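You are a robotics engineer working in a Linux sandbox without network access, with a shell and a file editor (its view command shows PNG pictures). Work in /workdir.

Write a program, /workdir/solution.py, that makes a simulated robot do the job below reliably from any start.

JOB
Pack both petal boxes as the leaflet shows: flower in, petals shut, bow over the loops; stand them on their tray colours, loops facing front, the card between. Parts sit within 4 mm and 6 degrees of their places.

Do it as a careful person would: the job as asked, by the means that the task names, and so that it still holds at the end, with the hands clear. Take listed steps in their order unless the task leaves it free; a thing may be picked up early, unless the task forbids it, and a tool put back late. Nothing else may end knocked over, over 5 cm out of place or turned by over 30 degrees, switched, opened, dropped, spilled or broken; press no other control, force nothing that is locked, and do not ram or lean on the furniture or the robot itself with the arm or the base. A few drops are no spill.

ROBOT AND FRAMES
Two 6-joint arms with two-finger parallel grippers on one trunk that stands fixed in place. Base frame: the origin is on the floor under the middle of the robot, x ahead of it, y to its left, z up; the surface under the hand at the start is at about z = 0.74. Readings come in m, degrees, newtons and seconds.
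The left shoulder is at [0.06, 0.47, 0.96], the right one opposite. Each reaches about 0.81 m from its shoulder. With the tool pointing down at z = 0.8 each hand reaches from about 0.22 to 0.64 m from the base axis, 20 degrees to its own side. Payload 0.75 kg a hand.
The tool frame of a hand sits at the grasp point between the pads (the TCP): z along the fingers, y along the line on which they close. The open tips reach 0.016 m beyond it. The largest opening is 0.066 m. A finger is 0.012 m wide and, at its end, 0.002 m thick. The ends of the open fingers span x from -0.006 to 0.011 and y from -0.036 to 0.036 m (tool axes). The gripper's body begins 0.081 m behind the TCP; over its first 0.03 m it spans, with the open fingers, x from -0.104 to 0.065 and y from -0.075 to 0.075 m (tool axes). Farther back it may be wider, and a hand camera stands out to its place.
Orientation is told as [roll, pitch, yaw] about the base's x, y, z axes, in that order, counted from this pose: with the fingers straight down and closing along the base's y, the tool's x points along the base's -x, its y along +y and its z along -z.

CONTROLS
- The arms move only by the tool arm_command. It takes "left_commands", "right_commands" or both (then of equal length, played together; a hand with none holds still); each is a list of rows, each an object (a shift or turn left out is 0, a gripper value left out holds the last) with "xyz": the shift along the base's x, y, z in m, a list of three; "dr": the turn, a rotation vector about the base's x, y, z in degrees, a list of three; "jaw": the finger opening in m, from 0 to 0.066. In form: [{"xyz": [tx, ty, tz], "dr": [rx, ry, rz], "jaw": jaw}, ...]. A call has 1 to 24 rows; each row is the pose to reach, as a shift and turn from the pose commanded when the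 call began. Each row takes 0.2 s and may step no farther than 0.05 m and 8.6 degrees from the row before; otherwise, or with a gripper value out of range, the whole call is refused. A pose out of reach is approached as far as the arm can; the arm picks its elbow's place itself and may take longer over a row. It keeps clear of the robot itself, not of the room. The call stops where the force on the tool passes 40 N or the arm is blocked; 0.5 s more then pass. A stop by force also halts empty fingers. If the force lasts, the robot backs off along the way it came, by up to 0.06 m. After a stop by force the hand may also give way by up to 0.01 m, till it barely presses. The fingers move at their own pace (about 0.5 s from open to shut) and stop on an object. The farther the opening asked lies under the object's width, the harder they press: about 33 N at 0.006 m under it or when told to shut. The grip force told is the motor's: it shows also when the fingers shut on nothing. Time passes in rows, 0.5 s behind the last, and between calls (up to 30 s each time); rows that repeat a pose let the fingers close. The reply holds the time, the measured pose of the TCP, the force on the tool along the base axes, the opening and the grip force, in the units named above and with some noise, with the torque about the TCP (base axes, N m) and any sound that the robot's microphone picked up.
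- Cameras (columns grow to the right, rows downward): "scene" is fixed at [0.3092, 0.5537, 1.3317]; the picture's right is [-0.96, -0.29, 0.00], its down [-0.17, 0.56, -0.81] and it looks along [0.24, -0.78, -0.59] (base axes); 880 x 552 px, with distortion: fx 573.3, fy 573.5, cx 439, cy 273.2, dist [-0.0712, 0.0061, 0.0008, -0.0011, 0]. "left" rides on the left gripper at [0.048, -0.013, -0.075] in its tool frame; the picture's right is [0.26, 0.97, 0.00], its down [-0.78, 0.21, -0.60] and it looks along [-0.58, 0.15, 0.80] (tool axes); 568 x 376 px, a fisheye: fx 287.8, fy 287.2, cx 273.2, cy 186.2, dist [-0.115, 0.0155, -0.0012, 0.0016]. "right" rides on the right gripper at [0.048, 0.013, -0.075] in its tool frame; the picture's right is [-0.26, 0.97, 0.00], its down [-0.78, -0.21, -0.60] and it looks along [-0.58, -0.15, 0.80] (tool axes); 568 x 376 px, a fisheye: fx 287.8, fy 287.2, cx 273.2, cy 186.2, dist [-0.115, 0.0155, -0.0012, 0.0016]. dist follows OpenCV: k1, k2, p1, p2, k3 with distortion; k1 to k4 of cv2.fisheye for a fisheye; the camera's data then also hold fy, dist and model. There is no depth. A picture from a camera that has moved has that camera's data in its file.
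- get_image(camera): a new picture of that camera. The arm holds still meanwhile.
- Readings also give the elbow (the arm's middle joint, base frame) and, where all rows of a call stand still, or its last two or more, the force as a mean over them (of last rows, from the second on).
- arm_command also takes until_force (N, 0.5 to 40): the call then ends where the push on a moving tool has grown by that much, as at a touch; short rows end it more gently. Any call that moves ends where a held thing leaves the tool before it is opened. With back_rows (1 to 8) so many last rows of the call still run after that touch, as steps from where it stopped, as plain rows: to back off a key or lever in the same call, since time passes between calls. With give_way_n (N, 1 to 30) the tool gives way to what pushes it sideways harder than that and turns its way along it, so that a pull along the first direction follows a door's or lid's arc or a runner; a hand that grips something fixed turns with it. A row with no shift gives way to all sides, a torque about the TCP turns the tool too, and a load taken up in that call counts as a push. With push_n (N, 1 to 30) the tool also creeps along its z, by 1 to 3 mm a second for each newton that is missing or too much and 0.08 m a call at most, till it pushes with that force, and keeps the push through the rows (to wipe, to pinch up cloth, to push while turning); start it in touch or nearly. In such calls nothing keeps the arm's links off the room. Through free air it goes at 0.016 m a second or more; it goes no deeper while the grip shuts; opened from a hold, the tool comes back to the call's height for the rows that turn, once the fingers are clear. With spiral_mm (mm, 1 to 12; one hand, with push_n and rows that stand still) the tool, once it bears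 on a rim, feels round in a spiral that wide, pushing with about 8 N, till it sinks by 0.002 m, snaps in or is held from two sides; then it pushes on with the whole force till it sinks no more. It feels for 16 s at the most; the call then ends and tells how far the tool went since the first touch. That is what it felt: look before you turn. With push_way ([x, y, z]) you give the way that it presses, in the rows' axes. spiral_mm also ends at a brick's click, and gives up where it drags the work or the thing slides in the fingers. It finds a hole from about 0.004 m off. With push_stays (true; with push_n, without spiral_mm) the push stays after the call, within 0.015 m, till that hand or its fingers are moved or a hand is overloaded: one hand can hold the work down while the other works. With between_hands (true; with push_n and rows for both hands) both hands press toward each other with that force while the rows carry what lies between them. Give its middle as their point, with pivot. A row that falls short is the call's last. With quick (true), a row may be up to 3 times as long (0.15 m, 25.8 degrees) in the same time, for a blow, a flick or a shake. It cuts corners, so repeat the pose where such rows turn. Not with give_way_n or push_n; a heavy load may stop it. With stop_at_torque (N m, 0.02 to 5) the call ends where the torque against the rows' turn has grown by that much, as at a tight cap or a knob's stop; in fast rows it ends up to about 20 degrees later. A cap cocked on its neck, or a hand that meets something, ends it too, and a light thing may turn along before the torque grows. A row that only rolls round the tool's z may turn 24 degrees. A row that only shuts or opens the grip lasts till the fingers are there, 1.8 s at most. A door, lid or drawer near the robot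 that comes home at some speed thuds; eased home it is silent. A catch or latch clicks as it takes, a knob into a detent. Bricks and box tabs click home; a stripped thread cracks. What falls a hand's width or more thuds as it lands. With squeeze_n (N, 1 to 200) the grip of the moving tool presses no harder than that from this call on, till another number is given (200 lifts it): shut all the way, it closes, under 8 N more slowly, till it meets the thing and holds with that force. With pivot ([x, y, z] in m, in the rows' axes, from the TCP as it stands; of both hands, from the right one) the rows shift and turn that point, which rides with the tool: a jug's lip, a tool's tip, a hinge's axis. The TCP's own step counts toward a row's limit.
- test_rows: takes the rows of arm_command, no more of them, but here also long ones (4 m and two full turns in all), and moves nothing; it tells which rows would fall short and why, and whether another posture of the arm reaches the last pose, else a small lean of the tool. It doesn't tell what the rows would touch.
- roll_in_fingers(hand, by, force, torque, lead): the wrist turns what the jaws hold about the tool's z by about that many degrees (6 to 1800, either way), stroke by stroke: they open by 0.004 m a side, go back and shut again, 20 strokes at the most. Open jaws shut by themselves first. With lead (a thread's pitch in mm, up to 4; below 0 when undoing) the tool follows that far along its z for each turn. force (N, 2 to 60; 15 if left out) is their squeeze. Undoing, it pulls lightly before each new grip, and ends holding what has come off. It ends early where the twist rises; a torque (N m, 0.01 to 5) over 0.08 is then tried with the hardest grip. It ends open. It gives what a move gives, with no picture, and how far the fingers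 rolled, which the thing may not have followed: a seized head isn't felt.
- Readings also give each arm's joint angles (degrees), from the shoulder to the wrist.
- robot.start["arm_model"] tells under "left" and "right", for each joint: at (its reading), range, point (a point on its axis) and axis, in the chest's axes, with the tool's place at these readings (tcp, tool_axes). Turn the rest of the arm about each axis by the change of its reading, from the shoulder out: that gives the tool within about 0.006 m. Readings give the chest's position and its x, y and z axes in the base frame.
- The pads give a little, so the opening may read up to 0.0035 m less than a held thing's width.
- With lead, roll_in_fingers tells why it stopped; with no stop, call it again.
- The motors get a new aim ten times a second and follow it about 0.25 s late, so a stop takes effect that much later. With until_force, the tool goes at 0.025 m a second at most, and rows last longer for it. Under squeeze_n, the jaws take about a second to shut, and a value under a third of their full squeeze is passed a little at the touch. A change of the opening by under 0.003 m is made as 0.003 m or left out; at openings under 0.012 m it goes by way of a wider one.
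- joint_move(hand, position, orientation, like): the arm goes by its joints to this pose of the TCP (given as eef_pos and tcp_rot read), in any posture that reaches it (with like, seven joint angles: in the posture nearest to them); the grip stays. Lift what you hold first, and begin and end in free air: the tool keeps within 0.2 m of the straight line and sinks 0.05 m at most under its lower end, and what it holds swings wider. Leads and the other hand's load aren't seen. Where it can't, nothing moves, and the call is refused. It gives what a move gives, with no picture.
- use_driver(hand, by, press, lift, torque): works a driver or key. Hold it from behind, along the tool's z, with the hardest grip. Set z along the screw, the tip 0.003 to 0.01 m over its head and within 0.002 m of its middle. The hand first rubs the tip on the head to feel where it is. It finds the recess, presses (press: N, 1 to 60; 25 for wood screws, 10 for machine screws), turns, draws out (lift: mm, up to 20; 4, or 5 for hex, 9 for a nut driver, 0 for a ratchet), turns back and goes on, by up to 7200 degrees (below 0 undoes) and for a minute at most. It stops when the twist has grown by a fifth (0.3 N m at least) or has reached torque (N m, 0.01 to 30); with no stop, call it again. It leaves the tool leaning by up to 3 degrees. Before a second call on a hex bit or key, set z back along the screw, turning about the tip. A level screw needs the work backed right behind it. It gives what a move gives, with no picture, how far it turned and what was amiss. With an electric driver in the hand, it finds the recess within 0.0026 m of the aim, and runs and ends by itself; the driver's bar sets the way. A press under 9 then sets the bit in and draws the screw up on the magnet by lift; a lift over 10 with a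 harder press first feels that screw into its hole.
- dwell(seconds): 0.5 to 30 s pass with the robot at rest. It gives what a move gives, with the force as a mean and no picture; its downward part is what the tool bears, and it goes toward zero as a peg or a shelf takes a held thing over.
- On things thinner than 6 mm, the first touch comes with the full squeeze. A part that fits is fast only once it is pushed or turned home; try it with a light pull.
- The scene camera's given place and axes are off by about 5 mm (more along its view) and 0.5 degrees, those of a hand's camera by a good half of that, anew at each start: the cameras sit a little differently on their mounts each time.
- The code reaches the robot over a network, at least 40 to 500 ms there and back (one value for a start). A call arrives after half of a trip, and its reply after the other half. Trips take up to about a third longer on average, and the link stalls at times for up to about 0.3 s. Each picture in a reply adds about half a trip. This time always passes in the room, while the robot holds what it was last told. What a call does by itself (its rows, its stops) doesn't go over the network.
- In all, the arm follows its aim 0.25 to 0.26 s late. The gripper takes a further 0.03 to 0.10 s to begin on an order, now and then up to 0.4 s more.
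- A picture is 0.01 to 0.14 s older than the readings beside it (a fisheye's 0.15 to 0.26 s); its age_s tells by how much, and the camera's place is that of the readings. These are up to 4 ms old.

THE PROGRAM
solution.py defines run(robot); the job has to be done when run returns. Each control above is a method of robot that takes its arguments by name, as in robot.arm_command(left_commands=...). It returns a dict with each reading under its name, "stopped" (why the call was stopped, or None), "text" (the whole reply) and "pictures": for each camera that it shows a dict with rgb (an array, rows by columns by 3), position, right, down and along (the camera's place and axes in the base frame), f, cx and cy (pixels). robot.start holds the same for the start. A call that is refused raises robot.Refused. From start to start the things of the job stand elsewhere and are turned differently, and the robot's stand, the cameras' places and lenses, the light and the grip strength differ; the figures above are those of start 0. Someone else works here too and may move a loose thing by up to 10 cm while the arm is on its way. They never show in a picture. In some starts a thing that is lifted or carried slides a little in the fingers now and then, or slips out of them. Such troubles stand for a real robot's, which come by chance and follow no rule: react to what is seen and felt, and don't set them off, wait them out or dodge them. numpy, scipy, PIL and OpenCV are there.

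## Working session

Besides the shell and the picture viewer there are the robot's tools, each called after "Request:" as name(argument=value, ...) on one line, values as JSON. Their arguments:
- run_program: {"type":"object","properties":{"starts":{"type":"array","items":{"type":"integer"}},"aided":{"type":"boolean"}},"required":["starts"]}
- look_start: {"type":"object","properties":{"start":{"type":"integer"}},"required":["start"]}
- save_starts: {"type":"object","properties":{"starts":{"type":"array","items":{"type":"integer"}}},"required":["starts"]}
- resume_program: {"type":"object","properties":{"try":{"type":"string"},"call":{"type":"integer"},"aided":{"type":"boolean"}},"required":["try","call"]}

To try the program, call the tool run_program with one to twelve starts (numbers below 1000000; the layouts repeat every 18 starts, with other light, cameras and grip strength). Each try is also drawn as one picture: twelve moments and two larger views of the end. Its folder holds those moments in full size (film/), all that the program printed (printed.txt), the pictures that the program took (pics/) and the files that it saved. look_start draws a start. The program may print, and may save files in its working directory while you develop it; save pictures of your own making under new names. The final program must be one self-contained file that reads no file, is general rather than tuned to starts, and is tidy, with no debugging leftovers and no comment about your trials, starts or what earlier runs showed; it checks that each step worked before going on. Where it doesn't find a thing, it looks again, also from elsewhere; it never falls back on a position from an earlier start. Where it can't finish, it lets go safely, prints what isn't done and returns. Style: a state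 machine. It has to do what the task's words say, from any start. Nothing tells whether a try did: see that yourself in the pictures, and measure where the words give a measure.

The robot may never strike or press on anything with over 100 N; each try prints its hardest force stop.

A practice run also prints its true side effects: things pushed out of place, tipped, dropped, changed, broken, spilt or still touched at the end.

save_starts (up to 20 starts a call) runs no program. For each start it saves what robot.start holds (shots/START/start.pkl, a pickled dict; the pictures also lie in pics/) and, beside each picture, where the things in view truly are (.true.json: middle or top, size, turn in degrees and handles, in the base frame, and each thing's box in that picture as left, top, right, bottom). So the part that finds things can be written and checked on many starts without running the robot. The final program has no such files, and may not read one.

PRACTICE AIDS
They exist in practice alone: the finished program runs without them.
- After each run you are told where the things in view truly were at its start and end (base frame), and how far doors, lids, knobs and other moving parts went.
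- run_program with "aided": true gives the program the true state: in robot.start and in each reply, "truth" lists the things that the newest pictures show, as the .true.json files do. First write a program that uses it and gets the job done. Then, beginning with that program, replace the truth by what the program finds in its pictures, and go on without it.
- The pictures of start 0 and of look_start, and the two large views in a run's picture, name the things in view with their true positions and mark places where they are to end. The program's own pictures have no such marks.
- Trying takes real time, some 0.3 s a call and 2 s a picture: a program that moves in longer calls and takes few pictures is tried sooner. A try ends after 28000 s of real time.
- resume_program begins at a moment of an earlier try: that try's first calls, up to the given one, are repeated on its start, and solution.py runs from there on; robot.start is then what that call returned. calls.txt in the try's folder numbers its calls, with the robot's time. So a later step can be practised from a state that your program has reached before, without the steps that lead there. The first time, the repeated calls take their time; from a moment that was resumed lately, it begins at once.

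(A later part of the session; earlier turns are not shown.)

```bash
cd /workdir && cat src/b_vision.py
```

```text
# ---------------------------------------------------------------- pictures

# Colours as (log red/green, log blue/green), counted from those of the table's wood.
HUES = {"wood": (0, 0), "green": (-0.36, 0.17), "pink": (0.01, 0.39), "green felt": (-0.65, 0), "pink felt": (0.5, 0.57),
        "peony": (0, 0.77), "rose": (-0.12, -0.3), "bow": (-1.0, -0.28), "grey": (-0.18, 0.3)}
FRINGE = {"bow": ("green felt",)}       # what a colour turns into where it blurs with the wood
IN_FRONT = {"box": ("bow", "rose", "peony"), "tray": ("green", "pink", "grey")}      # colours that may hide a kind of thing
HUE_INDEX = {name: i for i, name in enumerate(HUES)}
HAND_CAMERA = {
    "left": (np.array([0.0481, -0.0127, -0.0748]),
             squared([[0.2561, -0.7755, -0.5771], [0.9667, 0.2056, 0.1527], [0, -0.5969, 0.8023]])),
    "right": (np.array([0.0481, 0.0127, -0.0748]),
              squared([[-0.2561, -0.7755, -0.5771], [0.9667, -0.2056, -0.1527], [0, -0.5969, 0.8023]]))}


def sample(image, uv):
    uv = np.clip(uv, -100, 5000).astype(np.float32)
    return cv2.remap(image, uv[..., 0], uv[..., 1], cv2.INTER_LINEAR, borderMode=cv2.BORDER_CONSTANT, borderValue=0)


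def solid(mask, size=3):
    """A mask without its specks and thin fringes."""
    return cv2.morphologyEx(mask.astype(np.uint8), cv2.MORPH_OPEN, np.ones((size, size), np.uint8)) > 0


class Lens:
    def __init__(self, picture):
        self.fisheye = picture["model"] == "fisheye"
        self.f = np.array([picture["f"], picture["fy"]])
        self.centre = np.array([picture["cx"], picture["cy"]])
        self.dist = picture["dist"]
        height, width = picture["rgb"].shape[:2]
        self.grid = self.rays(np.stack(np.meshgrid(np.arange(width), np.arange(height)), -1)).astype(np.float32)

    def _spread(self, t):
        d, t2 = self.dist, t * t
        return 1 + t2 * (d[0] + t2 * (d[1] + t2 * (d[2] + t2 * d[3])))

    def _warp(self, x, y):
        d, r2 = self.dist, x * x + y * y
        k = 1 + r2 * (d[0] + r2 * (d[1] + r2 * d[4]))
        return np.stack([x * k + 2 * d[2] * x * y + d[3] * (r2 + 2 * x * x),
                         y * k + d[2] * (r2 + 2 * y * y) + 2 * d[3] * x * y], -1)

    def project(self, points, pose):
        X = (points - pose[0]) @ pose[1]
        if self.fisheye:
            r = np.hypot(X[..., 0], X[..., 1]) + 1e-12
            t = np.arctan2(r, X[..., 2])
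            return X[..., :2] * (t * self._spread(t) / r)[..., None] * self.f + self.centre
        flat = np.clip(X[..., :2] / np.maximum(X[..., 2:], 1e-3), -1.5, 1.5)
        return self._warp(flat[..., 0], flat[..., 1]) * self.f + self.centre

    def rays(self, uv):
        seen = (np.asarray(uv, float) - self.centre) / self.f
        if self.fisheye:
            t = bent = np.linalg.norm(seen, axis=-1, keepdims=True) + 1e-12
            for _ in range(12):
                t = bent / self._spread(t)
            return np.concatenate([seen / bent * np.sin(t), np.cos(t)], -1)
        flat = seen
        for _ in range(8):
            flat = flat + seen - self._warp(flat[..., 0], flat[..., 1])
        rays = np.concatenate([flat, np.ones_like(flat[..., :1])], -1)
        return rays / np.linalg.norm(rays, axis=-1, keepdims=True)


def on_level(pose, rays, z=TABLE):
    """Where the rays of a camera meet a level plane."""
    d = rays @ pose[1].T
    return pose[0] + d * ((z - pose[0][2]) / np.minimum(d[..., 2], -1e-3))[..., None]


class View:
    """A picture whose pixels are sorted by colour."""

    def __init__(self, camera, picture, lens, arm=None, wood=None):
        self.camera, self.lens = camera, lens
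        self.q, self.width = (arm.q, arm.width) if arm else (None, None)
        self.told = np.array(picture["position"]), squared(np.transpose([picture[k] for k in ("right", "down", "along")]))
        self.rgb = cv2.GaussianBlur(picture["rgb"].astype(np.float32), (0, 0), 0.7)
        log = np.log(self.rgb + 4)
        colour = np.stack([log[..., 0] - log[..., 1], log[..., 2] - log[..., 1], log[..., 1]], -1)
        X, few = on_level(self.told, lens.grid[::4, ::4]), colour[::4, ::4]
        table = ((X[..., 0] > 0.22) & (X[..., 0] < 0.68) & (np.abs(X[..., 1]) < 0.6) & (few[..., 2] > 4)
                 & (few[..., 0] > 0.08) & (few[..., 1] < -0.24) & (few[..., 1] > -0.55))
        self.wood = np.median(few[table], 0) if table.sum() > 300 or wood is None else wood
        self.hue, self.light = colour[..., :2] - self.wood[:2], colour[..., 2] - self.wood[2]
        self.kind = ((self.hue[:, :, None] - np.float32(list(HUES.values()))) ** 2).sum(-1).argmin(-1)
        pale = np.isin(self.kind, [HUE_INDEX[name] for name in ("grey", "pink", "green")])
        self.dark = solid((self.light < -0.62) & pale | (self.light < -1.2) & (self.kind != HUE_INDEX["bow"]) | (self.light < -2))

    def grooves(self):
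        return cv2.morphologyEx(self.light.astype(np.float32), cv2.MORPH_BLACKHAT, np.ones((13, 13), np.uint8)) > 0.55

    def mask(self, *names):
        if names == ("slot",):
            return self.grooves()
        return np.isin(self.kind, [HUE_INDEX[name] for name in names]) & ~self.dark

    def refine(self, points, normals):
        """Move edge points to where the colour is halfway between its two sides."""
        colours = sample(self.rgb, points[:, None] + normals[:, None] * np.linspace(-2.5, 2.5, 11)[:, None])
        change = colours[:, :1] - colours[:, -1:]
        share = np.clip(((colours - colours[:, -1:]) * change).sum(-1) / ((change * change).sum(-1) + 1e-6), 0, 1)
        return points + normals * ((share[:, 1:] + share[:, :-1]).sum(1) / 4 - 2.5)[:, None]

    def normals(self, points, tangents, pose):
        uv = self.lens.project(points, pose)
        along = self.lens.project(points + 0.01 * tangents, pose) - uv
        return uv, along[:, ::-1] * [1, -1] / (np.linalg.norm(along, axis=1, keepdims=True) + 1e-12)

    def draw(self, quads, pose, zoom=1):
        image = np.zeros(np.multiply(self.dark.shape, zoom), np.uint8)
        for quad in np.round((self.lens.project(quads, pose) * zoom + (zoom - 1) / 2) * 8).astype(np.int32):
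            cv2.fillConvexPoly(image, quad, 255, 8, 3)
        return image

    def match(self, shape, pose, mask, reach, hidden, lowest):
        """Pair the outline of a shape, above the lowest height, with edges of the mask up to reach pixels away.

        Gives the indices of the shape's points, the edge points, the normals, the number of points in sight
        and the number of points on the outline.
        """
        quads, points, tangents = shape
        uv, n = self.normals(points, tangents, pose)
        filled = sample(self.draw(quads, pose, 2), (uv[:, None] + n[:, None] * np.array([-2.2, -0.9, 0.9, 2.2])[:, None]) * 2 + 0.5) > 128
        outward, inward = (filled == [1, 1, 0, 0]).all(1), (filled == [0, 0, 1, 1]).all(1)
        n[inward] *= -1
        index = np.nonzero((outward | inward) & (points[:, 2] > lowest))[0]
        if not len(index):
            return index, uv[:0], n[:0], 0, 0
        uv, n, k = uv[index], n[index], np.arange(-reach - 3, reach + 4.0)
        line = uv[:, None] + n[:, None] * k[:, None]
        inside = sample(mask.astype(np.float32), line)
        clear = sample((~hidden).astype(np.float32), line)
        span = len(k) - 6
        clear = np.min([clear[:, i:i + span] for i in range(7)], 0) > 0.7
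        step = clear * sum(inside[:, i:i + span] - inside[:, i + 4:i + 4 + span] for i in range(3)) / 3
        best = (step - 0.3 * np.abs(k[3:-3]) / reach).argmax(1)
        good = step[np.arange(len(best)), best] > 0.6
        edge = self.refine(uv + n * k[3:-3][best][:, None], n)
        return index[good], edge[good], n[good], int((good | clear[:, reach]).sum()), len(index)


# ---------------------------------------------------------------- shapes: (quads, edge points, their tangents)

def strip(a, b, across=0):
    """The surface between two polylines."""
    a, b = np.asarray(a, float), np.asarray(b, float)
    points = [(a[:-1] + a[1:]) / 2, (b[:-1] + b[1:]) / 2] + [a + (b - a) * (i + 0.5) / across for i in range(across)]
    tangents = [a[1:] - a[:-1], b[1:] - b[:-1]] + [b - a] * across
    return np.stack([a[:-1], a[1:], b[1:], b[:-1]], 1), np.vstack(points), np.vstack(tangents)


def joined(shapes):
    return tuple(np.concatenate(part) for part in zip(*shapes))


def placed(shape, p, R):
    return shape[0] @ R.T + p, shape[1] @ R.T + p, shape[2] @ R.T


def outline(corners, per_side):
    corners = np.asarray(corners, float)
    t = np.linspace(0, len(corners), len(corners) * per_side + 1)
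    return np.stack([np.interp(t, np.arange(len(corners) + 1), np.append(c, c[0])) for c in corners.T], 1)


def rectangle(half_x, half_y, z, per_side=6):
    return outline([[half_x, half_y, z], [-half_x, half_y, z], [-half_x, -half_y, z], [half_x, -half_y, z]], per_side)


def panel(corners, per_side=10):
    ring = outline(corners, per_side)
    return np.array([corners], float), (ring[1:] + ring[:-1]) / 2, ring[1:] - ring[:-1]


def block(half_x, half_y, low, high, per_side=10):
    a, b = rectangle(half_x, half_y, low, per_side), rectangle(half_x, half_y, high, per_side)
    uprights = strip(a[::per_side], b[::per_side], per_side // 2)
    return np.vstack([uprights[0], b[None, :-1:per_side]]), *joined([uprights, strip(a, b)])[1:]


CIRCLE = np.array([[np.cos(t), np.sin(t), 0] for t in np.linspace(0, 2 * np.pi, 25)])


def round_shape(*profile):
    """A solid of revolution from (radius, height) in mm."""
    rings = [(CIRCLE * radius + UP * z) / 1000 for radius, z in profile]
    return joined([strip(a, b) for a, b in zip(rings, rings[1:])])


def petal_edge(height, knots, inward, half_width):
    """The edge of a shut petal from its profile in mm; x runs inward from the crease and z up."""
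    t = np.linspace(0, 1, 17)
    return np.c_[CubicSpline(knots, inward)(t), PchipInterpolator(knots, half_width)(t), t * height] / 1000


CREASE, FLAT = np.array([0.028, 0, 0.0007]), 72.0      # FLAT: the petals' angle in an unfolded box
SIDE_EDGE = petal_edge(51.8, [0, 0.15, 0.3, 0.45, 0.6, 0.75, 0.88, 0.96, 1], [0, 0, 0.3, 1, 2.6, 5.5, 9.9, 14, 16.7],
                       [26.6, 26.1, 25.7, 24.8, 23.3, 20.1, 15.4, 9.7, 5.5])
LOOP_EDGE = petal_edge(62.9, [0, 0.15, 0.3, 0.45, 0.6, 0.75, 0.88, 1], [0, -0.8, -0.5, 0.8, 4, 10, 18.4, 28.9],
                       [26.5, 26.5, 26.1, 24.7, 21.5, 16, 9.6, 4])
RING = np.array([0.0265, 0, 0.0701])
SIDE_PETAL = strip(SIDE_EDGE, SIDE_EDGE * [1, -1, 1], 5)
LOOP_PETAL = joined([strip(LOOP_EDGE, LOOP_EDGE * [1, -1, 1], 5),
                     strip(RING + CIRCLE[:, ::-1] * 0.0139, RING + CIRCLE[:, ::-1] * 0.0073)])
BOX_FLOOR = (rectangle(0.028, 0.028, 0.0007, 1)[None, :4], np.zeros((0, 3)), np.zeros((0, 3)))


def petal_frame(k, angle):
    """Origin and axes of a petal in its box; petals 0 and 2, on the box's x, carry the loops."""
    return Rz(90 * k) @ CREASE, Rz(90 * k) @ Ry(angle) @ np.diag([-1.0, 1, 1])


def box_shape(angles):
    return joined([placed(SIDE_PETAL if k % 2 else LOOP_PETAL, *petal_frame(k, angles[k])) for k in range(4)] + [BOX_FLOOR])


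def bow_shape():
    """The bow's collar runs along its y."""
    parts = [block(0.00825, 0.0205, 0, 0.012, 6)]
    out = (1 - CIRCLE[::2, :1]) / 2
    rise = UP * (0.0065 + 0.0058 * CIRCLE[::2, 1:2] * (0.55 + 0.75 * out))
    near, far = (np.array(a) + out * (np.array(b) - a) + rise
                 for a, b in (([0.009, 0.002, 0], [0.0265, 0.009, 0]), ([0.0055, 0.008, 0], [0.0195, 0.0205, 0])))
    parts += [strip(near * [i, j, 1], far * [i, j, 1], 3) for i in (-1, 1) for j in (-1, 1)]
    knots = [strip(CIRCLE[::3] * 0.0038 + [x, 0, 0.006], np.tile([x, 0, 0.006], (9, 1))) for x in (-0.008, 0.008)]
    return joined(parts + knots)


def hollow(x, half, floor, rim, eye):
    """As much of the floor of a hollow in the tray as shows from the eye."""
    eye, half = eye - [x, 0, 0], np.array(half)
    seen = eye[:2] + (np.array([-half, half]) - eye[:2]) * (eye[2] - floor) / (eye[2] - rim)
    (x0, y0), (x1, y1) = np.clip(seen, -half, half)
    return panel([[x + a, b, floor] for a, b in ((x0, y0), (x1, y0), (x1, y1), (x0, y1))])


POCKET_AT = {"green": -0.09, "pink": 0.09}      # along the tray's x
POCKET_HALF, POCKET_FLOOR, POCKET_RIM, TRAY_TOP = 0.0297, 0.006, 0.0165, 0.018
TRAY, HOLDER = block(0.1325, 0.041, 0, TRAY_TOP), block(0.05, 0.03, 0, 0.02)
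SLOT = panel([[0.036 * i, 0.0015 * j, POCKET_RIM] for i, j in ((1, 1), (-1, 1), (-1, -1), (1, -1))])
CARD_HALF, CARD_HEIGHT = (0.035, 0.0012), 0.05
BOW = bow_shape()
FLOWERS = {"rose": round_shape((10, 1), (16, 7), (18.6, 15), (17, 23), (10, 29), (0, 30)),
           "peony": round_shape((12, 1), (17.6, 7), (16, 13), (9, 19), (0, 20))}


def frame(values):
    """Place and axes of a thing; its values begin with x, y, z, yaw and its lean about the base's x and y."""
    return values[:3], turn([values[4], values[5], 0]) @ Rz(values[3])


def kind_of(name):
    return "flower" if name in FLOWERS else name.split()[-1]


def sees_slot(tray, eye):
    p, R = frame(tray)
    return np.linalg.norm(eye - p) < 0.26 and abs((eye - p) @ R[:, 1]) < 0.4 * (eye - p)[2]


def looks_of(name, values, eye):
    """The coloured parts of a thing, as {colour: shape}.

    A box's further values are its petals' angles; the card's is the depth to which it is sunk in a slot.
    """
    kind, (p, R) = kind_of(name), frame(values)
    if kind == "tray":
        parts = {colour + " felt": hollow(x, [POCKET_HALF] * 2, POCKET_FLOOR, POCKET_RIM, R.T @ (eye - p))
                 for colour, x in POCKET_AT.items()}
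        parts["slot"] = SLOT
    elif kind == "box":
        parts = {name.split()[0]: box_shape(values[6:])}
    elif kind == "card":
        parts = {"grey": block(*CARD_HALF, values[6], CARD_HEIGHT)}
    else:
        parts = {"bow": BOW} if kind == "bow" else {name: FLOWERS[name]}
    return {colour: placed(shape, p, R) for colour, shape in parts.items()}


# ---------------------------------------------------------------- the fingers, seen by their own camera

def finger_edges(width):
    """Points on the outlines of both fingers, their tangents, and a point inside the finger for each."""
    lines = (([8.79, 0, 15.9], [-1.34, 0, 15.88], np.linspace(0.25, 0.75, 5)),
             ([-1.34, 0, 15.88], [-22.31, 5.33, -48], np.linspace(0.06, 0.6, 16)),
             ([9.07, 1.86, 14.13], [20.41, 23.05, -39.5], np.linspace(0.06, 0.7, 16)))
    side = np.array([0, width / 2, 0])
    points = np.vstack([a + np.subtract(b, a) * t[:, None] for a, b, t in lines]) / 1000 + side
    tangents = np.vstack([np.tile(np.subtract(b, a), (len(t), 1)) for a, b, t in lines]) / 1000
    inner = np.tile(side + [0.004, 0.005, -0.008], (len(points), 1))
    return [np.vstack([part, part * [1, -1, 1]]) for part in (points, tangents, inner)]


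def mounted(hand, mount):
    return HAND_CAMERA[hand][0] + mount[:3], turn(mount[3:]) @ HAND_CAMERA[hand][1]


def find_mount(view):
    """How the camera sits on its hand, from the outline of the open fingers."""
< truncated lines 304-308 >
..., z * spread)
        uv, n = view.normals(points, tangents, pose)
        n *= np.sign(((uv - view.lens.project(inner, pose)) * n).sum(1))[:, None]
        k = np.arange(-reach - 2, reach + 3.0)
        red = sample(view.rgb[..., 0], uv[:, None] + n[:, None] * k[:, None])
        rise = (red[:, 4:] + red[:, 3:-1] - red[:, 1:-3] - red[:, :-4]) / 2 * (red[:, :-4] < 95)
        good = rise.max(1) > 30
        edge = view.refine(uv + n * k[2:-2][rise.argmax(1)][:, None], n)

        def misses(z):
            return ((view.lens.project(points, mounted(view.camera, z * spread)) - edge) * n).sum(1)[good]
        r = misses(z)
        J = np.transpose([(misses(z + 1e-3 * e) - r) / 1e-3 for e in np.eye(6)])
        w = 1 / (max(reach / 3, 0.7) ** 2 + r * r)
        z = z - np.linalg.solve((J.T * w) @ J + np.eye(6), (J.T * w) @ r + z)
    return z * spread, int((np.abs(r) < 0.7).sum())


# ---------------------------------------------------------------- finding things in a picture

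def on_work_area(p):
    return 0.19 < p[0] < 0.72 and abs(p[1]) < 0.56


def blobs(view, pose, colour, z):
    """Patches of a colour, largest first, as (place at the height z, area in pixels)."""
    _, _, stats, middles = cv2.connectedComponentsWithStats(solid(view.mask(colour), 2).astype(np.uint8))
    found = [(on_level(pose, view.lens.rays(middle), z), area) for middle, area in zip(middles[1:], stats[1:, 4]) if area > 12]
    return sorted((blob for blob in found if on_work_area(blob[0])), key=lambda blob: -blob[1])[:8]


def overlay(view, pose, quads, worth):
    """How well a silhouette fits the picture at its best shift (0 to 1), and that shift in pixels."""
    image = view.draw(quads, pose)
    x, y, width, height = cv2.boundingRect(image)
    if width * height == 0:
        return 0, np.zeros(2)
    rim, reach = 2 + max(width, height) // 25, 3 + max(width, height) // 3
    inside = np.pad(image[y:y + height, x:x + width] > 0, rim).astype(np.float32)
    around = cv2.dilate(inside, np.ones((2 * rim + 1,) * 2, np.uint8)) - inside
    margin = rim + reach
    window = np.pad(worth, margin)[y:y + height + 2 * margin, x:x + width + 2 * margin]
    _, best, _, at = cv2.minMaxLoc(cv2.matchTemplate(window, inside / inside.sum() - around / around.sum(), cv2.TM_CCORR))
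    return best / 2, np.array(at) - reach


def search_tray(view, pose, values):
    ends = [[p for p, area in blobs(view, pose, colour + " felt", TABLE + 0.01)
             if 0.2 < area / max(1, np.count_nonzero(view.draw(rectangle(0.03, 0.03, 0, 1)[None, :4] + p, pose))) < 1.3]
            for colour in POCKET_AT]
    return [np.r_[(a + b)[:2] / 2, values[2], heading(b - a), values[4:]]
            for a in ends[0] for b in ends[1] if abs(np.linalg.norm(b - a) - 0.18) < 0.025]


def search(view, pose, name, values):
    """Values at which a thing that lies like this, but elsewhere, would fit the picture; the best first."""
    kind = kind_of(name)
    if kind == "tray":
        return search_tray(view, pose, values)
    (colour, shape), = looks_of(name, np.r_[0, 0, values[2], 0, values[4:]], pose[0]).items()
    level = shape[0][..., 2].mean()
    covered = view.dark | view.mask(*IN_FRONT.get(kind, ("green", "pink")))
    worth = np.where(view.mask(colour), 1, np.where(covered, 0, -1)).astype(np.float32)
    found = []
    for p, area in blobs(view, pose, colour, level):
        p = p * [1, 1, 0]
        size = [np.count_nonzero(view.draw(placed(shape, p, Rz(a))[0], pose)) for a in (0, 60, 120)]
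        if not 0.12 * min(size) < area < 1.6 * max(size):
            continue
        for yaws in [[values[3]]] if kind == "flower" else [range(0, 90, 6), range(90, 180, 6)]:
            at = p
            for _ in range(2):
                score, shift, yaw = max(((*overlay(view, pose, placed(shape, at, Rz(a))[0], worth), a) for a in yaws),
                                        key=lambda trial: trial[0])
                at = on_level(pose, view.lens.rays(view.lens.project(at + UP * level, pose) + shift), level) * [1, 1, 0]
                yaws = [yaw] if kind == "flower" else range(yaw - 8, yaw + 9, 2)
            if score > 0.42 and on_work_area(at):
                found.append((score, np.r_[at[:2], values[2], values[3] + wrap(yaw - values[3], 180), values[4:]]))
    return [values for _, values in sorted(found, key=lambda item: -item[0])]


# ---------------------------------------------------------------- what is known of the arms and the things

Fit = namedtuple("Fit", "x P fitting in_sight surprise")


class World:
    """A Kalman filter over the cameras' and joints' errors and the things' places, fed with outlines."""

    WOBBLE = [0.0005] * 3 + [0.12] * 3     # what a hand's pose differs by from picture to picture
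    BEND = [0.2, 0.25, 0.25, 0.4, 0.4, 0.4]      # what its joints' errors differ by from posture to posture

    def __init__(self):
        self.at, self.x, self.P, self.view = {}, np.zeros(0), np.zeros((0, 0)), None
        self.put("scene", np.zeros(6), [0.005] * 3 + [0.5] * 3)
        for hand in SIDE:
            self.put(hand, np.zeros(6), [0.8, 0.7, 0.7, 1.8, 1.8, 1.8])
            self.put(hand + " mount", np.zeros(6), [0.003] * 3 + [0.3] * 3)
            self.new_posture(hand)

    def __getitem__(self, name):
        return self.x[self.at[name]].copy()

    def put(self, name, value, spread):
        if name not in self.at:
            self.at[name] = np.arange(len(value)) + len(self.x)
            self.x, self.P = np.pad(self.x, (0, len(value))), np.pad(self.P, (0, len(value)))
        i = self.at[name]
        self.x[i] = value
        self.P[i], self.P[:, i] = 0, 0
        self.P[i, i] = np.square(spread)

    def loosen(self, name, spread):
        i = self.at[name][:len(spread)]
        self.P[i, i] += np.square(spread)

    def spread(self, name):
        return np.sqrt(np.diag(self.P)[self.at[name]])

    def new_posture(self, hand):
        self.put(hand + " bend", np.zeros(6), self.BEND)

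    def offset(self, hand, x=None):
        x = self.x if x is None else x
        return x[self.at[hand]] + x[self.at[hand + " bend"]]

    def camera(self, view, x=None):
        if view is not self.view:
            self.put("wobble", np.zeros(6), self.WOBBLE)
            self.view = view
        x = self.x if x is None else x
        if view.camera == "scene":
            error = x[self.at["scene"]]
            return view.told[0] + error[:3], turn(error[3:]) @ view.told[1]
        p, R = forward(view.camera, view.q + self.offset(view.camera, x))
        wobble = x[self.at["wobble"]]
        p, R = p + wobble[:3], turn(wobble[3:]) @ R
        at, axes = mounted(view.camera, x[self.at[view.camera + " mount"]])
        return p + R @ at, R @ axes

    def fit(self, view, name, start, reaches):
        """Fit a thing to a view, beginning at the values start.

        Gives the state and covariance that follow, the share of the outline that fits, the share of it that
        is in sight, and the surprise (a chi-square) at the change.
        """
        self.camera(view)
        hand = view.camera
        lens = np.concatenate([self.at[key] for key in ([hand] if hand == "scene" else
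                                                        ["wobble", hand, hand + " bend", hand + " mount"])])
        own = self.at[name]
        index = np.concatenate([lens, own])
        scale = np.sqrt(np.diag(self.P))[index]
        prior = np.linalg.inv(self.P[np.ix_(index, index)] / np.outer(scale, scale) + 1e-9 * np.eye(len(index)))
        kind = kind_of(name)
        hidden = (view.dark & ~view.grooves() if kind == "tray" else view.dark) | solid(view.mask(*IN_FRONT.get(kind, ())), 4)
        lowest = TABLE + TRAY_TOP + 0.002 if kind == "box" and 0.003 < start[2] - TABLE < 0.014 else 0
        x = self.x.copy()
        x[own] = start
        for reach in reaches:
            pose = self.camera(view, x)
            shapes = looks_of(name, x[own], pose[0])
            pairs = {colour: view.match(shape, pose, view.mask(colour, *FRINGE.get(colour, ())), reach, hidden, lowest)
                     for colour, shape in shapes.items() if colour != "slot" or sees_slot(x[own], pose[0])}
            edges, normals = (np.vstack([pair[k] for pair in pairs.values()]) for k in (1, 2))

            def misses(shapes, pose):
                points = np.vstack([shapes[colour][1][pair[0]] for colour, pair in pairs.items()])
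                return ((view.lens.project(points, pose) - edges) * normals).sum(1)
            r, J = misses(shapes, pose), np.zeros((len(edges), len(index)))
            for column, i in enumerate(index):
                nudged = x.copy()
                nudged[i] += 1e-3 * scale[column]
                J[:, column] = ((misses(shapes, self.camera(view, nudged)) if column < len(lens) else
                                 misses(looks_of(name, nudged[own], pose[0]), pose)) - r) / 1e-3
            now, step, soft = (x - self.x)[index] / scale, np.zeros(len(index)), max(0.6, reach / 6)
            for _ in range(5):
                w = 1 / (9 * (soft ** 2 + (r + J @ step) ** 2))
                information = (J.T * w) @ J + prior
                step = -np.linalg.solve(information, (J.T * w) @ r + prior @ now)
            x[index] += step * scale
        change = (x - self.x)[index] / scale
        gain = (self.P[:, index] / scale) @ prior
        P = self.P - gain @ (np.linalg.inv(prior) - np.linalg.inv(information)) @ gain.T
        pixel = np.linalg.norm(pose[0] - x[own][:3] - UP * 0.03) / view.lens.f[0]
        close = np.abs(r) < (max(2.5, 0.0015 / pixel) if kind in ("flower", "bow") else max(1.5, 0.0007 / pixel))
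        return Fit(self.x + gain @ change, (P + P.T) / 2, close.sum() / max(sum(pair[3] for pair in pairs.values()), 12),
                   max(pair[3] / max(pair[4], 1) for pair in pairs.values()), float(change @ prior @ change))


BOWS = ("first bow", "second bow")
THINGS = ("green box", "pink box", "tray", *BOWS, "rose", "peony", "card")


def lying(name):
    """The values of a thing as it is laid out, and how far they may differ where only a search has placed it."""
    more = {"box": [FLAT] * 4, "card": [0.012]}.get(kind_of(name), [])
    return (np.r_[0, 0, TABLE + 0.008 * (name == "card"), 0, 0, 0, more],
            np.r_[0.03, 0.03, 0.0003, 0.1 if name in FLOWERS else 10, 0.2, 0.2, [1.5 if value > 1 else 0.0003 for value in more]])


class Eyes:
    """Takes pictures and keeps the world's picture of the things and the arms up to date."""

    def __init__(self, robot, arms):
        self.robot, self.arms, self.world = robot, arms, World()
        self.lenses, self.wood = {}, {}
        self.sightings = dict.fromkeys(THINGS, 0)       # 0: the thing's place is not known
        self.loose = set(THINGS)                        # the things that lie on the table by themselves
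        for name in THINGS:
            self.world.put(name, *lying(name))

    def view(self, camera, picture=None):
        picture = picture or self.robot.get_image(camera=camera)["pictures"][camera]
        if camera not in self.lenses:
            self.lenses[camera] = Lens(picture)
        view = View(camera, picture, self.lenses[camera], self.arms.arm.get(camera), self.wood.get(camera))
        self.wood[camera] = view.wood
        return view

    def find_mount(self, view):
        mount, support = find_mount(view)
        if support >= 35:
            self.world.put(view.camera + " mount", mount, [0.0005] * 3 + [0.15] * 3)
        return support >= 35

    def new_posture(self, hand):
        self.world.new_posture(hand)
        self.arms[hand].offset = self.world.offset(hand)

    def accept(self, name, fit):
        self.world.x, self.world.P = fit.x, fit.P
        self.sightings[name] += 1
        for hand in SIDE:
            self.arms[hand].offset = self.world.offset(hand)
        return True

    def follow(self, view, name, fitting=0.6):
        """Refine the place of a thing that is about where it is thought to be; gives whether it shows there."""
        world = self.world
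        world.loosen(name, [0.0004, 0.0004, 0.0001, 3 if kind_of(name) == "bow" else 0.2] + [0, 0] + [0.5] * 4 * (kind_of(name) == "box"))
        fit = world.fit(view, name, world[name], self.reaches(view, name))
        return fit.fitting > fitting and fit.in_sight > 0.25 and fit.surprise < 60 and self.accept(name, fit)

    def reaches(self, view, name):
        """How many pixels away to seek a thing's edges, round by round."""
        first = np.clip(0.011 * view.lens.f[0] / np.linalg.norm(view.told[0] - self.world[name][:3]), 10, 26)
        return [int(reach) for reach in np.geomspace(first, 3, 4 + int(first > 14))] + [3]

    def attempt(self, view, name, values, spread, reaches):
        """Fit a thing that is taken to be about here, whatever was known of it."""
        world = self.world
        world.camera(view)
        before = world.x.copy(), world.P.copy()
        world.put(name, values, spread)
        fit = world.fit(view, name, values, reaches)
        world.x, world.P = before
        return fit

    def candidates(self, view, name, values):
        """Where a search puts a thing; it does not stray far, and one bow is not taken for the other."""
        world, known, pose = self.world, self.sightings[name], self.world.camera(view)
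        twins = [world[other] for other in BOWS if name in BOWS and other != name and self.sightings[other]]

        def apart(a, b):
            a, b = a[:3] - pose[0], b[:3] - pose[0]
            return np.linalg.norm(a - b * a[2] / b[2])
        for start in search(view, pose, name, values)[:4]:
            away = apart(start, world[name]) if known else 0.04
            if (away < 0.15 and all(apart(start, twin) > min(away, 0.04) for twin in twins)
                    and (name in self.loose or abs(start[3] - values[3]) < 35)):
                yield start

    def sight(self, view, name):
        """Look for a thing, also away from its known place; gives whether it shows."""
        world, loose = self.world, name in self.loose
        if self.sightings[name] and self.follow(view, name, 0.75 if loose else 0.6):
            return True
        values, spread = lying(name)
        values[3] = world[name][3]
        if not loose:
            values, spread = world[name], np.r_[spread[:2], world.spread(name)[2], spread[3], world.spread(name)[4:]]
        fits = []
        for start in list(self.candidates(view, name, values)):
            fit = world.fit(view, name, start, (5, 4, 3, 3)) if self.sightings[name] else None
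            if fit is None or fit.surprise > 40:
                fit = self.attempt(view, name, start, spread, (5, 4, 3, 3) if loose else self.reaches(view, name))
            fits.append(fit)
        fits = [fit for fit in fits if fit.fitting > 0.6 and fit.in_sight > 0.45]
        return bool(fits) and self.accept(name, max(fits, key=lambda fit: fit.fitting))
```

```bash
cd /workdir && cat src/c_moves.py
```

```text
# ---------------------------------------------------------------- where a hand can be

def at_tip(tip, R):
    """The tool pose that has the fingers' ends at this point."""
    return np.asarray(tip, float) - R @ TIP, R


def tip_of(pose):
    return pose[0] + pose[1] @ TIP


def drawn_back(pose, by):
    return pose[0] - pose[1][:, 2] * by, pose[1]


def raised(pose, by):
    return pose[0] + UP * by, pose[1]


def no_lower(pose, height):
    return raised(pose, max(0.0, height - tip_of(pose)[2]))


def carried(pose, start, end):
    """Where a pose goes that rides on a frame which moves from start to end."""
    spin = end[1] @ start[1].T
    return end[0] + spin @ (pose[0] - start[0]), spin @ pose[1]


HAND_CORNERS = np.array([[x, y * side, z] for x, y, z in ((0.03, 0.075, -0.065), (-0.03, 0.075, -0.065), (0.03, 0.075, -0.11),
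                                                          (-0.03, 0.075, -0.11), (0.068, 0.03, -0.07), (0.068, 0.03, -0.11),
                                                          (-0.112, 0.021, -0.1)) for side in (-1, 1)])
STAND_FRONT, STAND_TOP = 0.179, 0.864       # the robot's own stand, with a margin


def strain(hand, pose):
    """How awkward a pose is for an arm; infinite where the arm cannot take it."""
    found = postures(hand, *pose)
    wrist, corners = pose[0] - HAND * pose[1][:, 2], pose[0] + HAND_CORNERS @ pose[1].T
    if (not found or not within_limits(found[0]) or abs(found[0][5]) > 162 or found[0][4] < 15 or wrist[0] < 0.19
            or np.any((corners[:, 0] < STAND_FRONT) & (corners[:, 2] < STAND_TOP))):
        return np.inf
    stretch = np.linalg.norm(wrist - shoulder(hand))
    return (max(0, stretch - 0.52) / 0.04) ** 2 + (max(0, 0.25 - wrist[0]) / 0.05) ** 2 + (found[0][5] / 160) ** 4


def gap(pose, jaw, points):
    """About how far the hand stays from the points."""
    x, y, z = ((points - pose[0]) @ pose[1]).T
    y, back = np.abs(y) - jaw / 2, TIP[2] - z
    fingers = np.max([-0.0013 - 0.33 * back - x, x - 0.0088 - 0.21 * back, -y, y - 0.002 - 0.39 * back, -back], 0)
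    body = np.max([np.abs(x) - 0.027, y - 0.045, 0.071 - back], 0)
    cameras = np.max([x - 0.068, -0.113 - x, y + jaw / 2 - 0.03, np.where(x > 0, 0.085, 0.11) - back], 0)
    return min(fingers.min(), body.min(), cameras.min())


def crowding(pose, jaw, points):
    room = gap(pose, jaw, points)
    return np.inf if room < 0.002 else (max(0, 0.012 - room) / 0.004) ** 2


def from_line(points, a, b):
    """The level distances of points from the line between a and b."""
    way = (b - a)[:2]
    t = np.clip((points[:, :2] - a[:2]) @ way / (way @ way + 1e-9), 0, 1)
    return np.linalg.norm(points[:, :2] - a[:2] - t[:, None] * way, axis=1)


# ---------------------------------------------------------------- how things are gripped

Grip = namedtuple("Grip", "jaw squeeze widths release radius hang")
GRIPS = {"box": Grip(0.02, 10, (-1, 0.004), 0.02, 0.1, 0.035),
         "flower": Grip(0.056, 6, (0.028, 0.041), 0.047, 0.02, 0),
         "bow": Grip(0.06, 8, (0.02, 0.056), 0.058, 0.03, 0),
         "card": Grip(0.024, 10, (-1, 0.005), 0.016, 0.036, 0.002),
         "tray": Grip(0.042, 10, (0.046, 0.067), 0.042, 0.14, 0)}
Transfer = namedtuple("Transfer", "cost hand pick goal")


def leaning(point, low, axes, leans):
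    """Grips about a point, leaning round the line on which the fingers close, with the tips down to low."""
    for R in (axes, axes @ Rz(180)):
        for lean in leans:
            tool = R @ Ry(lean)
            depth = (point[2] - low - 0.005 * abs(np.sin(np.radians(lean)))) / -tool[2, 2]
            yield (lean / 22) ** 2, at_tip(point + tool[:, 2] * depth, tool)


def grips(name, values):
    """The poses in which a thing can be taken, each with a cost."""
    kind, (p, R) = kind_of(name), frame(values)
    if kind == "box":
        for k in (1, 3):
            origin, axes = petal_frame(k, values[6 + k])
            tip = p + R @ (origin + axes @ [0.0095, 0, 0.044])
            for roll in (90, -90):
                for lean in (0, 12, -12):
                    yield (lean / 10) ** 2, at_tip(tip, R @ pointing(90 * k + 180, 15, roll) @ Ry(lean))
    elif kind == "flower":
        waist, low = (0.015, 0.007) if name == "rose" else (0.008, 0.003)
        for toward in range(0, 180, 30):
            yield from leaning(p + UP * waist, p[2] + low, pointing(toward, 0), (0, 15, -15, 30, -30))
    elif kind == "bow":
        for across, extra in ((0, 0), (90, 8)):
            for cost, pose in leaning(p + UP * 0.006, p[2] + 0.003, R @ Rz(across) @ DOWN, (0, 12, -12, 24, -24, 36, -36)):
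                yield cost + extra, pose
    elif kind == "card":
        for tilt in (0, 4, -4, 8, -8):
            for cost, pose in leaning(p + UP * 0.044, p[2] + 0.034, R @ turn([tilt, 0, 0]) @ DOWN, (0, 10, -10, 20, -20, 30, -30)):
                yield cost + (tilt / 4) ** 2, pose
    else:
        for x in POCKET_AT.values():
            for diagonal in (45, -45):
                yield from leaning(p + R @ [x, 0, 0.013], p[2] + 0.008, R @ pointing(diagonal, 0), range(-40, 41, 10))


# The leaflet leans away at the back of the table.
LEAFLET = np.array([[0.63 + 0.55 * z, y, TABLE + z] for z in np.arange(0.02, 0.27, 0.03) for y in np.arange(-0.24, 0.3, 0.03)])


class Hands:
    """Moves the hands round what stands on the table, and takes things from place to place."""

    def __init__(self, robot):
        self.arms = Arms(robot)
        self.eyes = Eyes(robot, self.arms)
        self.world = self.eyes.world
        self.holder = None          # the frame of the card's holder
        self.holding = None         # the hand, the thing in it, and the thing's frame in the tool's
        self.packed = set()         # things that have become part of a box

    def points(self, name, values=None):
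        """Points on a thing."""
        values = self.world[name] if values is None else values
        if name == "tray":
            return placed(TRAY, *frame(values))[1]
        return np.vstack([shape[1] for shape in looks_of(name, values, UP).values()])

    def obstacles(self, *but):
        known = [self.points(name) for name in THINGS if self.eyes.sightings[name] and name not in (*but, *self.packed)]
        return np.vstack(known + [LEAFLET] + ([placed(HOLDER, *self.holder)[1]] if self.holder else []))

    def together(self, paths, step=0.02, **options):
        """Move hands through their waypoints."""
        stop = self.arms.play({hand: self.arms.plan(hand, path, step) for hand, path in paths.items()}, **options)
        if stop:
            raise Trouble(f"a move was stopped: {stop}")

    def go(self, hand, *waypoints, **options):
        self.together({hand: waypoints}, **options)

    def hover(self, hand, pose):
        """Stop exactly at a pose in free air."""
        self.go(hand, pose, pose)
        self.arms.settle({hand: pose})

    def rest_pose(self, hand):
        return at_tip([0.27, -0.45 * SIDE[hand], TABLE + 0.2], pointing(0, 0))

    def park(self, hand):
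        if np.linalg.norm(self.arms[hand].pose[0] - self.rest_pose(hand)[0]) > 0.03:
            self.travel(hand, self.rest_pose(hand), alone=False)

    def travel(self, hand, goal, jaw=OPEN, alone=True):
        """Take an empty hand to a pose, over whatever stands between."""
        if alone:
            self.park(OTHER[hand])
        start, points = self.arms[hand].pose, self.obstacles()
        far = np.linalg.norm(start[0] - goal[0]) > 0.06 or np.linalg.norm(turn_of(goal[1] @ start[1].T)) > 25
        if not far:
            return self.go(hand, (*goal, jaw))
        self.eyes.new_posture(hand)
        near = (from_line(points, start[0], goal[0]) < 0.11) & (points[:, 2] < TABLE + 0.11) & (points[:, 0] < 0.63)
        height = max(points[near, 2], default=TABLE) + 0.04
        start = self.arms[hand].pose
        out = drawn_back(start, min(0.05, max(0, height - tip_of(start)[2])))
        ends = [postures(hand, *no_lower(pose, height)) for pose in (out, goal)]
        if not all(ends):
            raise Trouble(f"the {hand} arm cannot rise over the things")
        a, b = ends[0][0], ends[1][0]
        fine = [no_lower(forward(hand, a + (b - a) * t), height) for t in np.linspace(0, 1, 41)]
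        effort = np.cumsum([max(np.linalg.norm(p[0] - q[0]) / 0.038, np.linalg.norm(turn_of(p[1] @ q[1].T)) / 6.8)
                            for p, q in zip(fine, fine[1:])])
        shares = np.interp(np.linspace(0, effort[-1], int(effort[-1]) + 2), np.r_[0, effort], np.linspace(0, 1, 41))
        across = [(*no_lower(forward(hand, a + (b - a) * t), height), jaw) for t in shares]
        self.go(hand, out, across[0][:2], *across, across[-1], (*goal, jaw), step=0.042)

    def look(self, hand, *names):
        """Take a picture with a hand's camera; gives those of the things that show."""
        view = self.eyes.view(hand)
        return [name for name in names if self.eyes.sight(view, name)]

    def route(self, hand, name, start, end):
        """Waypoints that carry a thing level and low from one tool pose to above another, or None."""
        grip, points = GRIPS[kind_of(name)], self.obstacles(name)
        away = from_line(points, tip_of(start), tip_of(end))
        if kind_of(name) == "box":
            away = away - 0.05
        under = max(points[(away < grip.radius + 0.012) & (points[:, 0] < 0.63), 2], default=TABLE)
        beside = max(points[(away < 0.12) & (points[:, 0] < 0.63), 2], default=TABLE)
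        above = {"box": 0.04, "card": 0.036}.get(kind_of(name), 0.007) + grip.hang
        height = max(under + above + 0.014, beside - 0.045, tip_of(start)[2] + 0.02 + grip.hang, tip_of(end)[2] + 0.025 + grip.hang)
        start, end = no_lower(start, height), no_lower(end, height)
        spin = heading((end[1] @ start[1].T)[:, 0])
        rest = turn_of(end[1] @ (Rz(spin) @ start[1]).T)
        for way in (spin, spin - 360 * np.sign(spin)):
            count = int(max(np.linalg.norm(end[0] - start[0]) / 0.026, abs(way) / 6.5)) + 1
            poses = [at_tip(tip_of(start) + (tip_of(end) - tip_of(start)) * t, turn(rest * t) @ Rz(way * t) @ start[1])
                     for t in np.linspace(0, 1, count + 1)]
            if all(strain(hand, pose) < np.inf for pose in poses) and self.arms[hand].joint_path(poses, postures(hand, *start)[0]):
                return poses
        return None

    def plan(self, name, goals, *hosts):
        """The easiest way to take a thing to one of the goals (cost, frame), or None; hosts are to receive it."""
        values, points = self.world[name], self.obstacles(name, *hosts)
        kind, now = kind_of(name), frame(values)
        jaw, goals = GRIPS[kind].jaw, sorted(goals, key=lambda goal: goal[0])
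        picks = []
        for cost, pose in grips(name, values):
            costs = {hand: cost + strain(hand, pose) + 0.2 * strain(hand, drawn_back(pose, 0.08)) for hand in SIDE}
            if min(costs.values()) < np.inf:
                near = crowding(pose, jaw, points)
                picks += [(cost + near, hand, pose) for hand, cost in costs.items()]
        best = Transfer(1e3, None, None, None)
        for cost, hand, pose in sorted(picks, key=lambda pick: pick[0]):
            for extra, goal in goals:
                if cost + extra >= best.cost:
                    break
                place = carried(pose, now, goal)
                total = cost + extra + strain(hand, place) + np.linalg.norm(turn_of(goal[1] @ now[1].T)) / 200
                if total < best.cost:
                    total += crowding(place, GRIPS[kind].release, points)
                if total < best.cost and (kind == "tray" or self.route(hand, name, pose, place)):
                    best = Transfer(total, hand, pose, goal)
        return best if best.hand else None

    def reach_for(self, name, goals, *hosts):
        """Bring a hand before a thing and look at it there, until it is where the grip was planned for."""
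        for _ in range(4):
            transfer = self.plan(name, goals, *hosts)
            if transfer is None:
                raise Trouble(f"no grip takes the {name} where it is to go")
            before = frame(self.world[name])
            self.travel(transfer.hand, drawn_back(transfer.pick, 0.09 if kind_of(name) in ("box", "tray") else 0.07))
            if not self.look(transfer.hand, name):
                self.eyes.sightings[name] = 0
                raise Trouble(f"the {name} is not where it was")
            now = frame(self.world[name])
            if np.linalg.norm(now[0] - before[0]) < 0.012 and np.linalg.norm(turn_of(now[1] @ before[1].T)) < 7:
                return transfer._replace(pick=carried(transfer.pick, before, now))
        raise Trouble(f"the {name} does not stay in place")

    def close_on(self, name, transfer):
        hand, grip = transfer.hand, GRIPS[kind_of(name)]
        before = (*drawn_back(transfer.pick, 0.028), grip.jaw)
        self.go(hand, before, before, before, squeeze_n=grip.squeeze)
        self.go(hand, transfer.pick, step=0.008)
        width = self.arms.jaw(hand, OPEN if name == "tray" else 0, squeeze_n=grip.squeeze)
        self.hold(hand, name)
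        if not grip.widths[0] < width < grip.widths[1]:
            raise Trouble(f"the grip on the {name} is {width * 1000:.0f} mm wide")

    def hold(self, hand, name):
        """Note how a thing sits between the fingers, which have drawn it to their middle."""
        p, R = carried(frame(self.world[name]), self.arms[hand].pose, (np.zeros(3), np.eye(3)))
        self.holding = hand, name, (p, R)

    def held_frame(self):
        hand, _, inside = self.holding
        return carried(inside, (np.zeros(3), np.eye(3)), self.arms[hand].pose)

    def pose_for(self, goal):
        """The tool pose that puts the held thing into this frame."""
        return carried((np.zeros(3), np.eye(3)), self.holding[2], goal)

    def expect(self, name, where, spread, more=None):
        """Believe a thing to be in this frame, give or take the spread of its six values and of its petals."""
        values, (p, R) = self.world[name], where
        yaw = heading(R[:, 0])
        lean = turn_of(R @ Rz(-yaw))
        more = values[6:] if more is None else more
        self.world.put(name, np.r_[p, yaw, lean[:2], more], np.r_[spread[:6], [spread[6] if kind_of(name) == "box" else 0.0005] * len(more)])

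    def check_held(self, *others):
        """Note how the thing sits in the fingers, and look at others; gives those of them that show."""
        hand, name, _ = self.holding
        kind, view = kind_of(name), self.eyes.view(hand)
        seen = [other for other in others if self.eyes.sight(view, other)]
        self.expect(name, self.held_frame(), [0.003] * 3 + [0.1 if kind == "flower" else 3] * 3 + [2], [0.0] if kind == "card" else None)
        fit = self.world.fit(view, name, self.world[name], (24, 16, 10, 6, 4, 3))
        if fit.fitting < 0.5 or fit.in_sight < 0.2:
            raise Trouble(f"the {name} does not show in the fingers")
        camera, (at, axes) = self.world.camera(view, fit.x), mounted(hand, self.world[hand + " mount"])
        self.holding = hand, name, carried(frame(fit.x[self.world.at[name]]), camera, (at, axes))
        return seen

    def carry(self, goal):
        """Lift the held thing and bring it over its goal."""
        hand, name, _ = self.holding
        route = self.route(hand, name, self.arms[hand].pose, self.pose_for(goal))
        if route is None:
            raise Trouble(f"the {name} cannot be carried to its goal")
        self.eyes.loose.discard(name)
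        self.go(hand, route[0], step=0.012)
        self.eyes.new_posture(hand)
        self.go(hand, *route, step=0.035)

    def let_go(self, spread):
        """Open the fingers, draw the hand back and expect the thing where it was let go."""
        hand, name, _ = self.holding
        kind, where = kind_of(name), self.held_frame()
        self.arms.jaw(hand, GRIPS[kind].release)
        self.holding = None
        pose = self.arms[hand].pose
        self.go(hand, drawn_back(pose, 0.03), step=0.01)
        self.go(hand, (*drawn_back(pose, 0.09 if kind in ("box", "tray") else 0.07), OPEN), squeeze_n=200)
        self.expect(name, where, spread)
```

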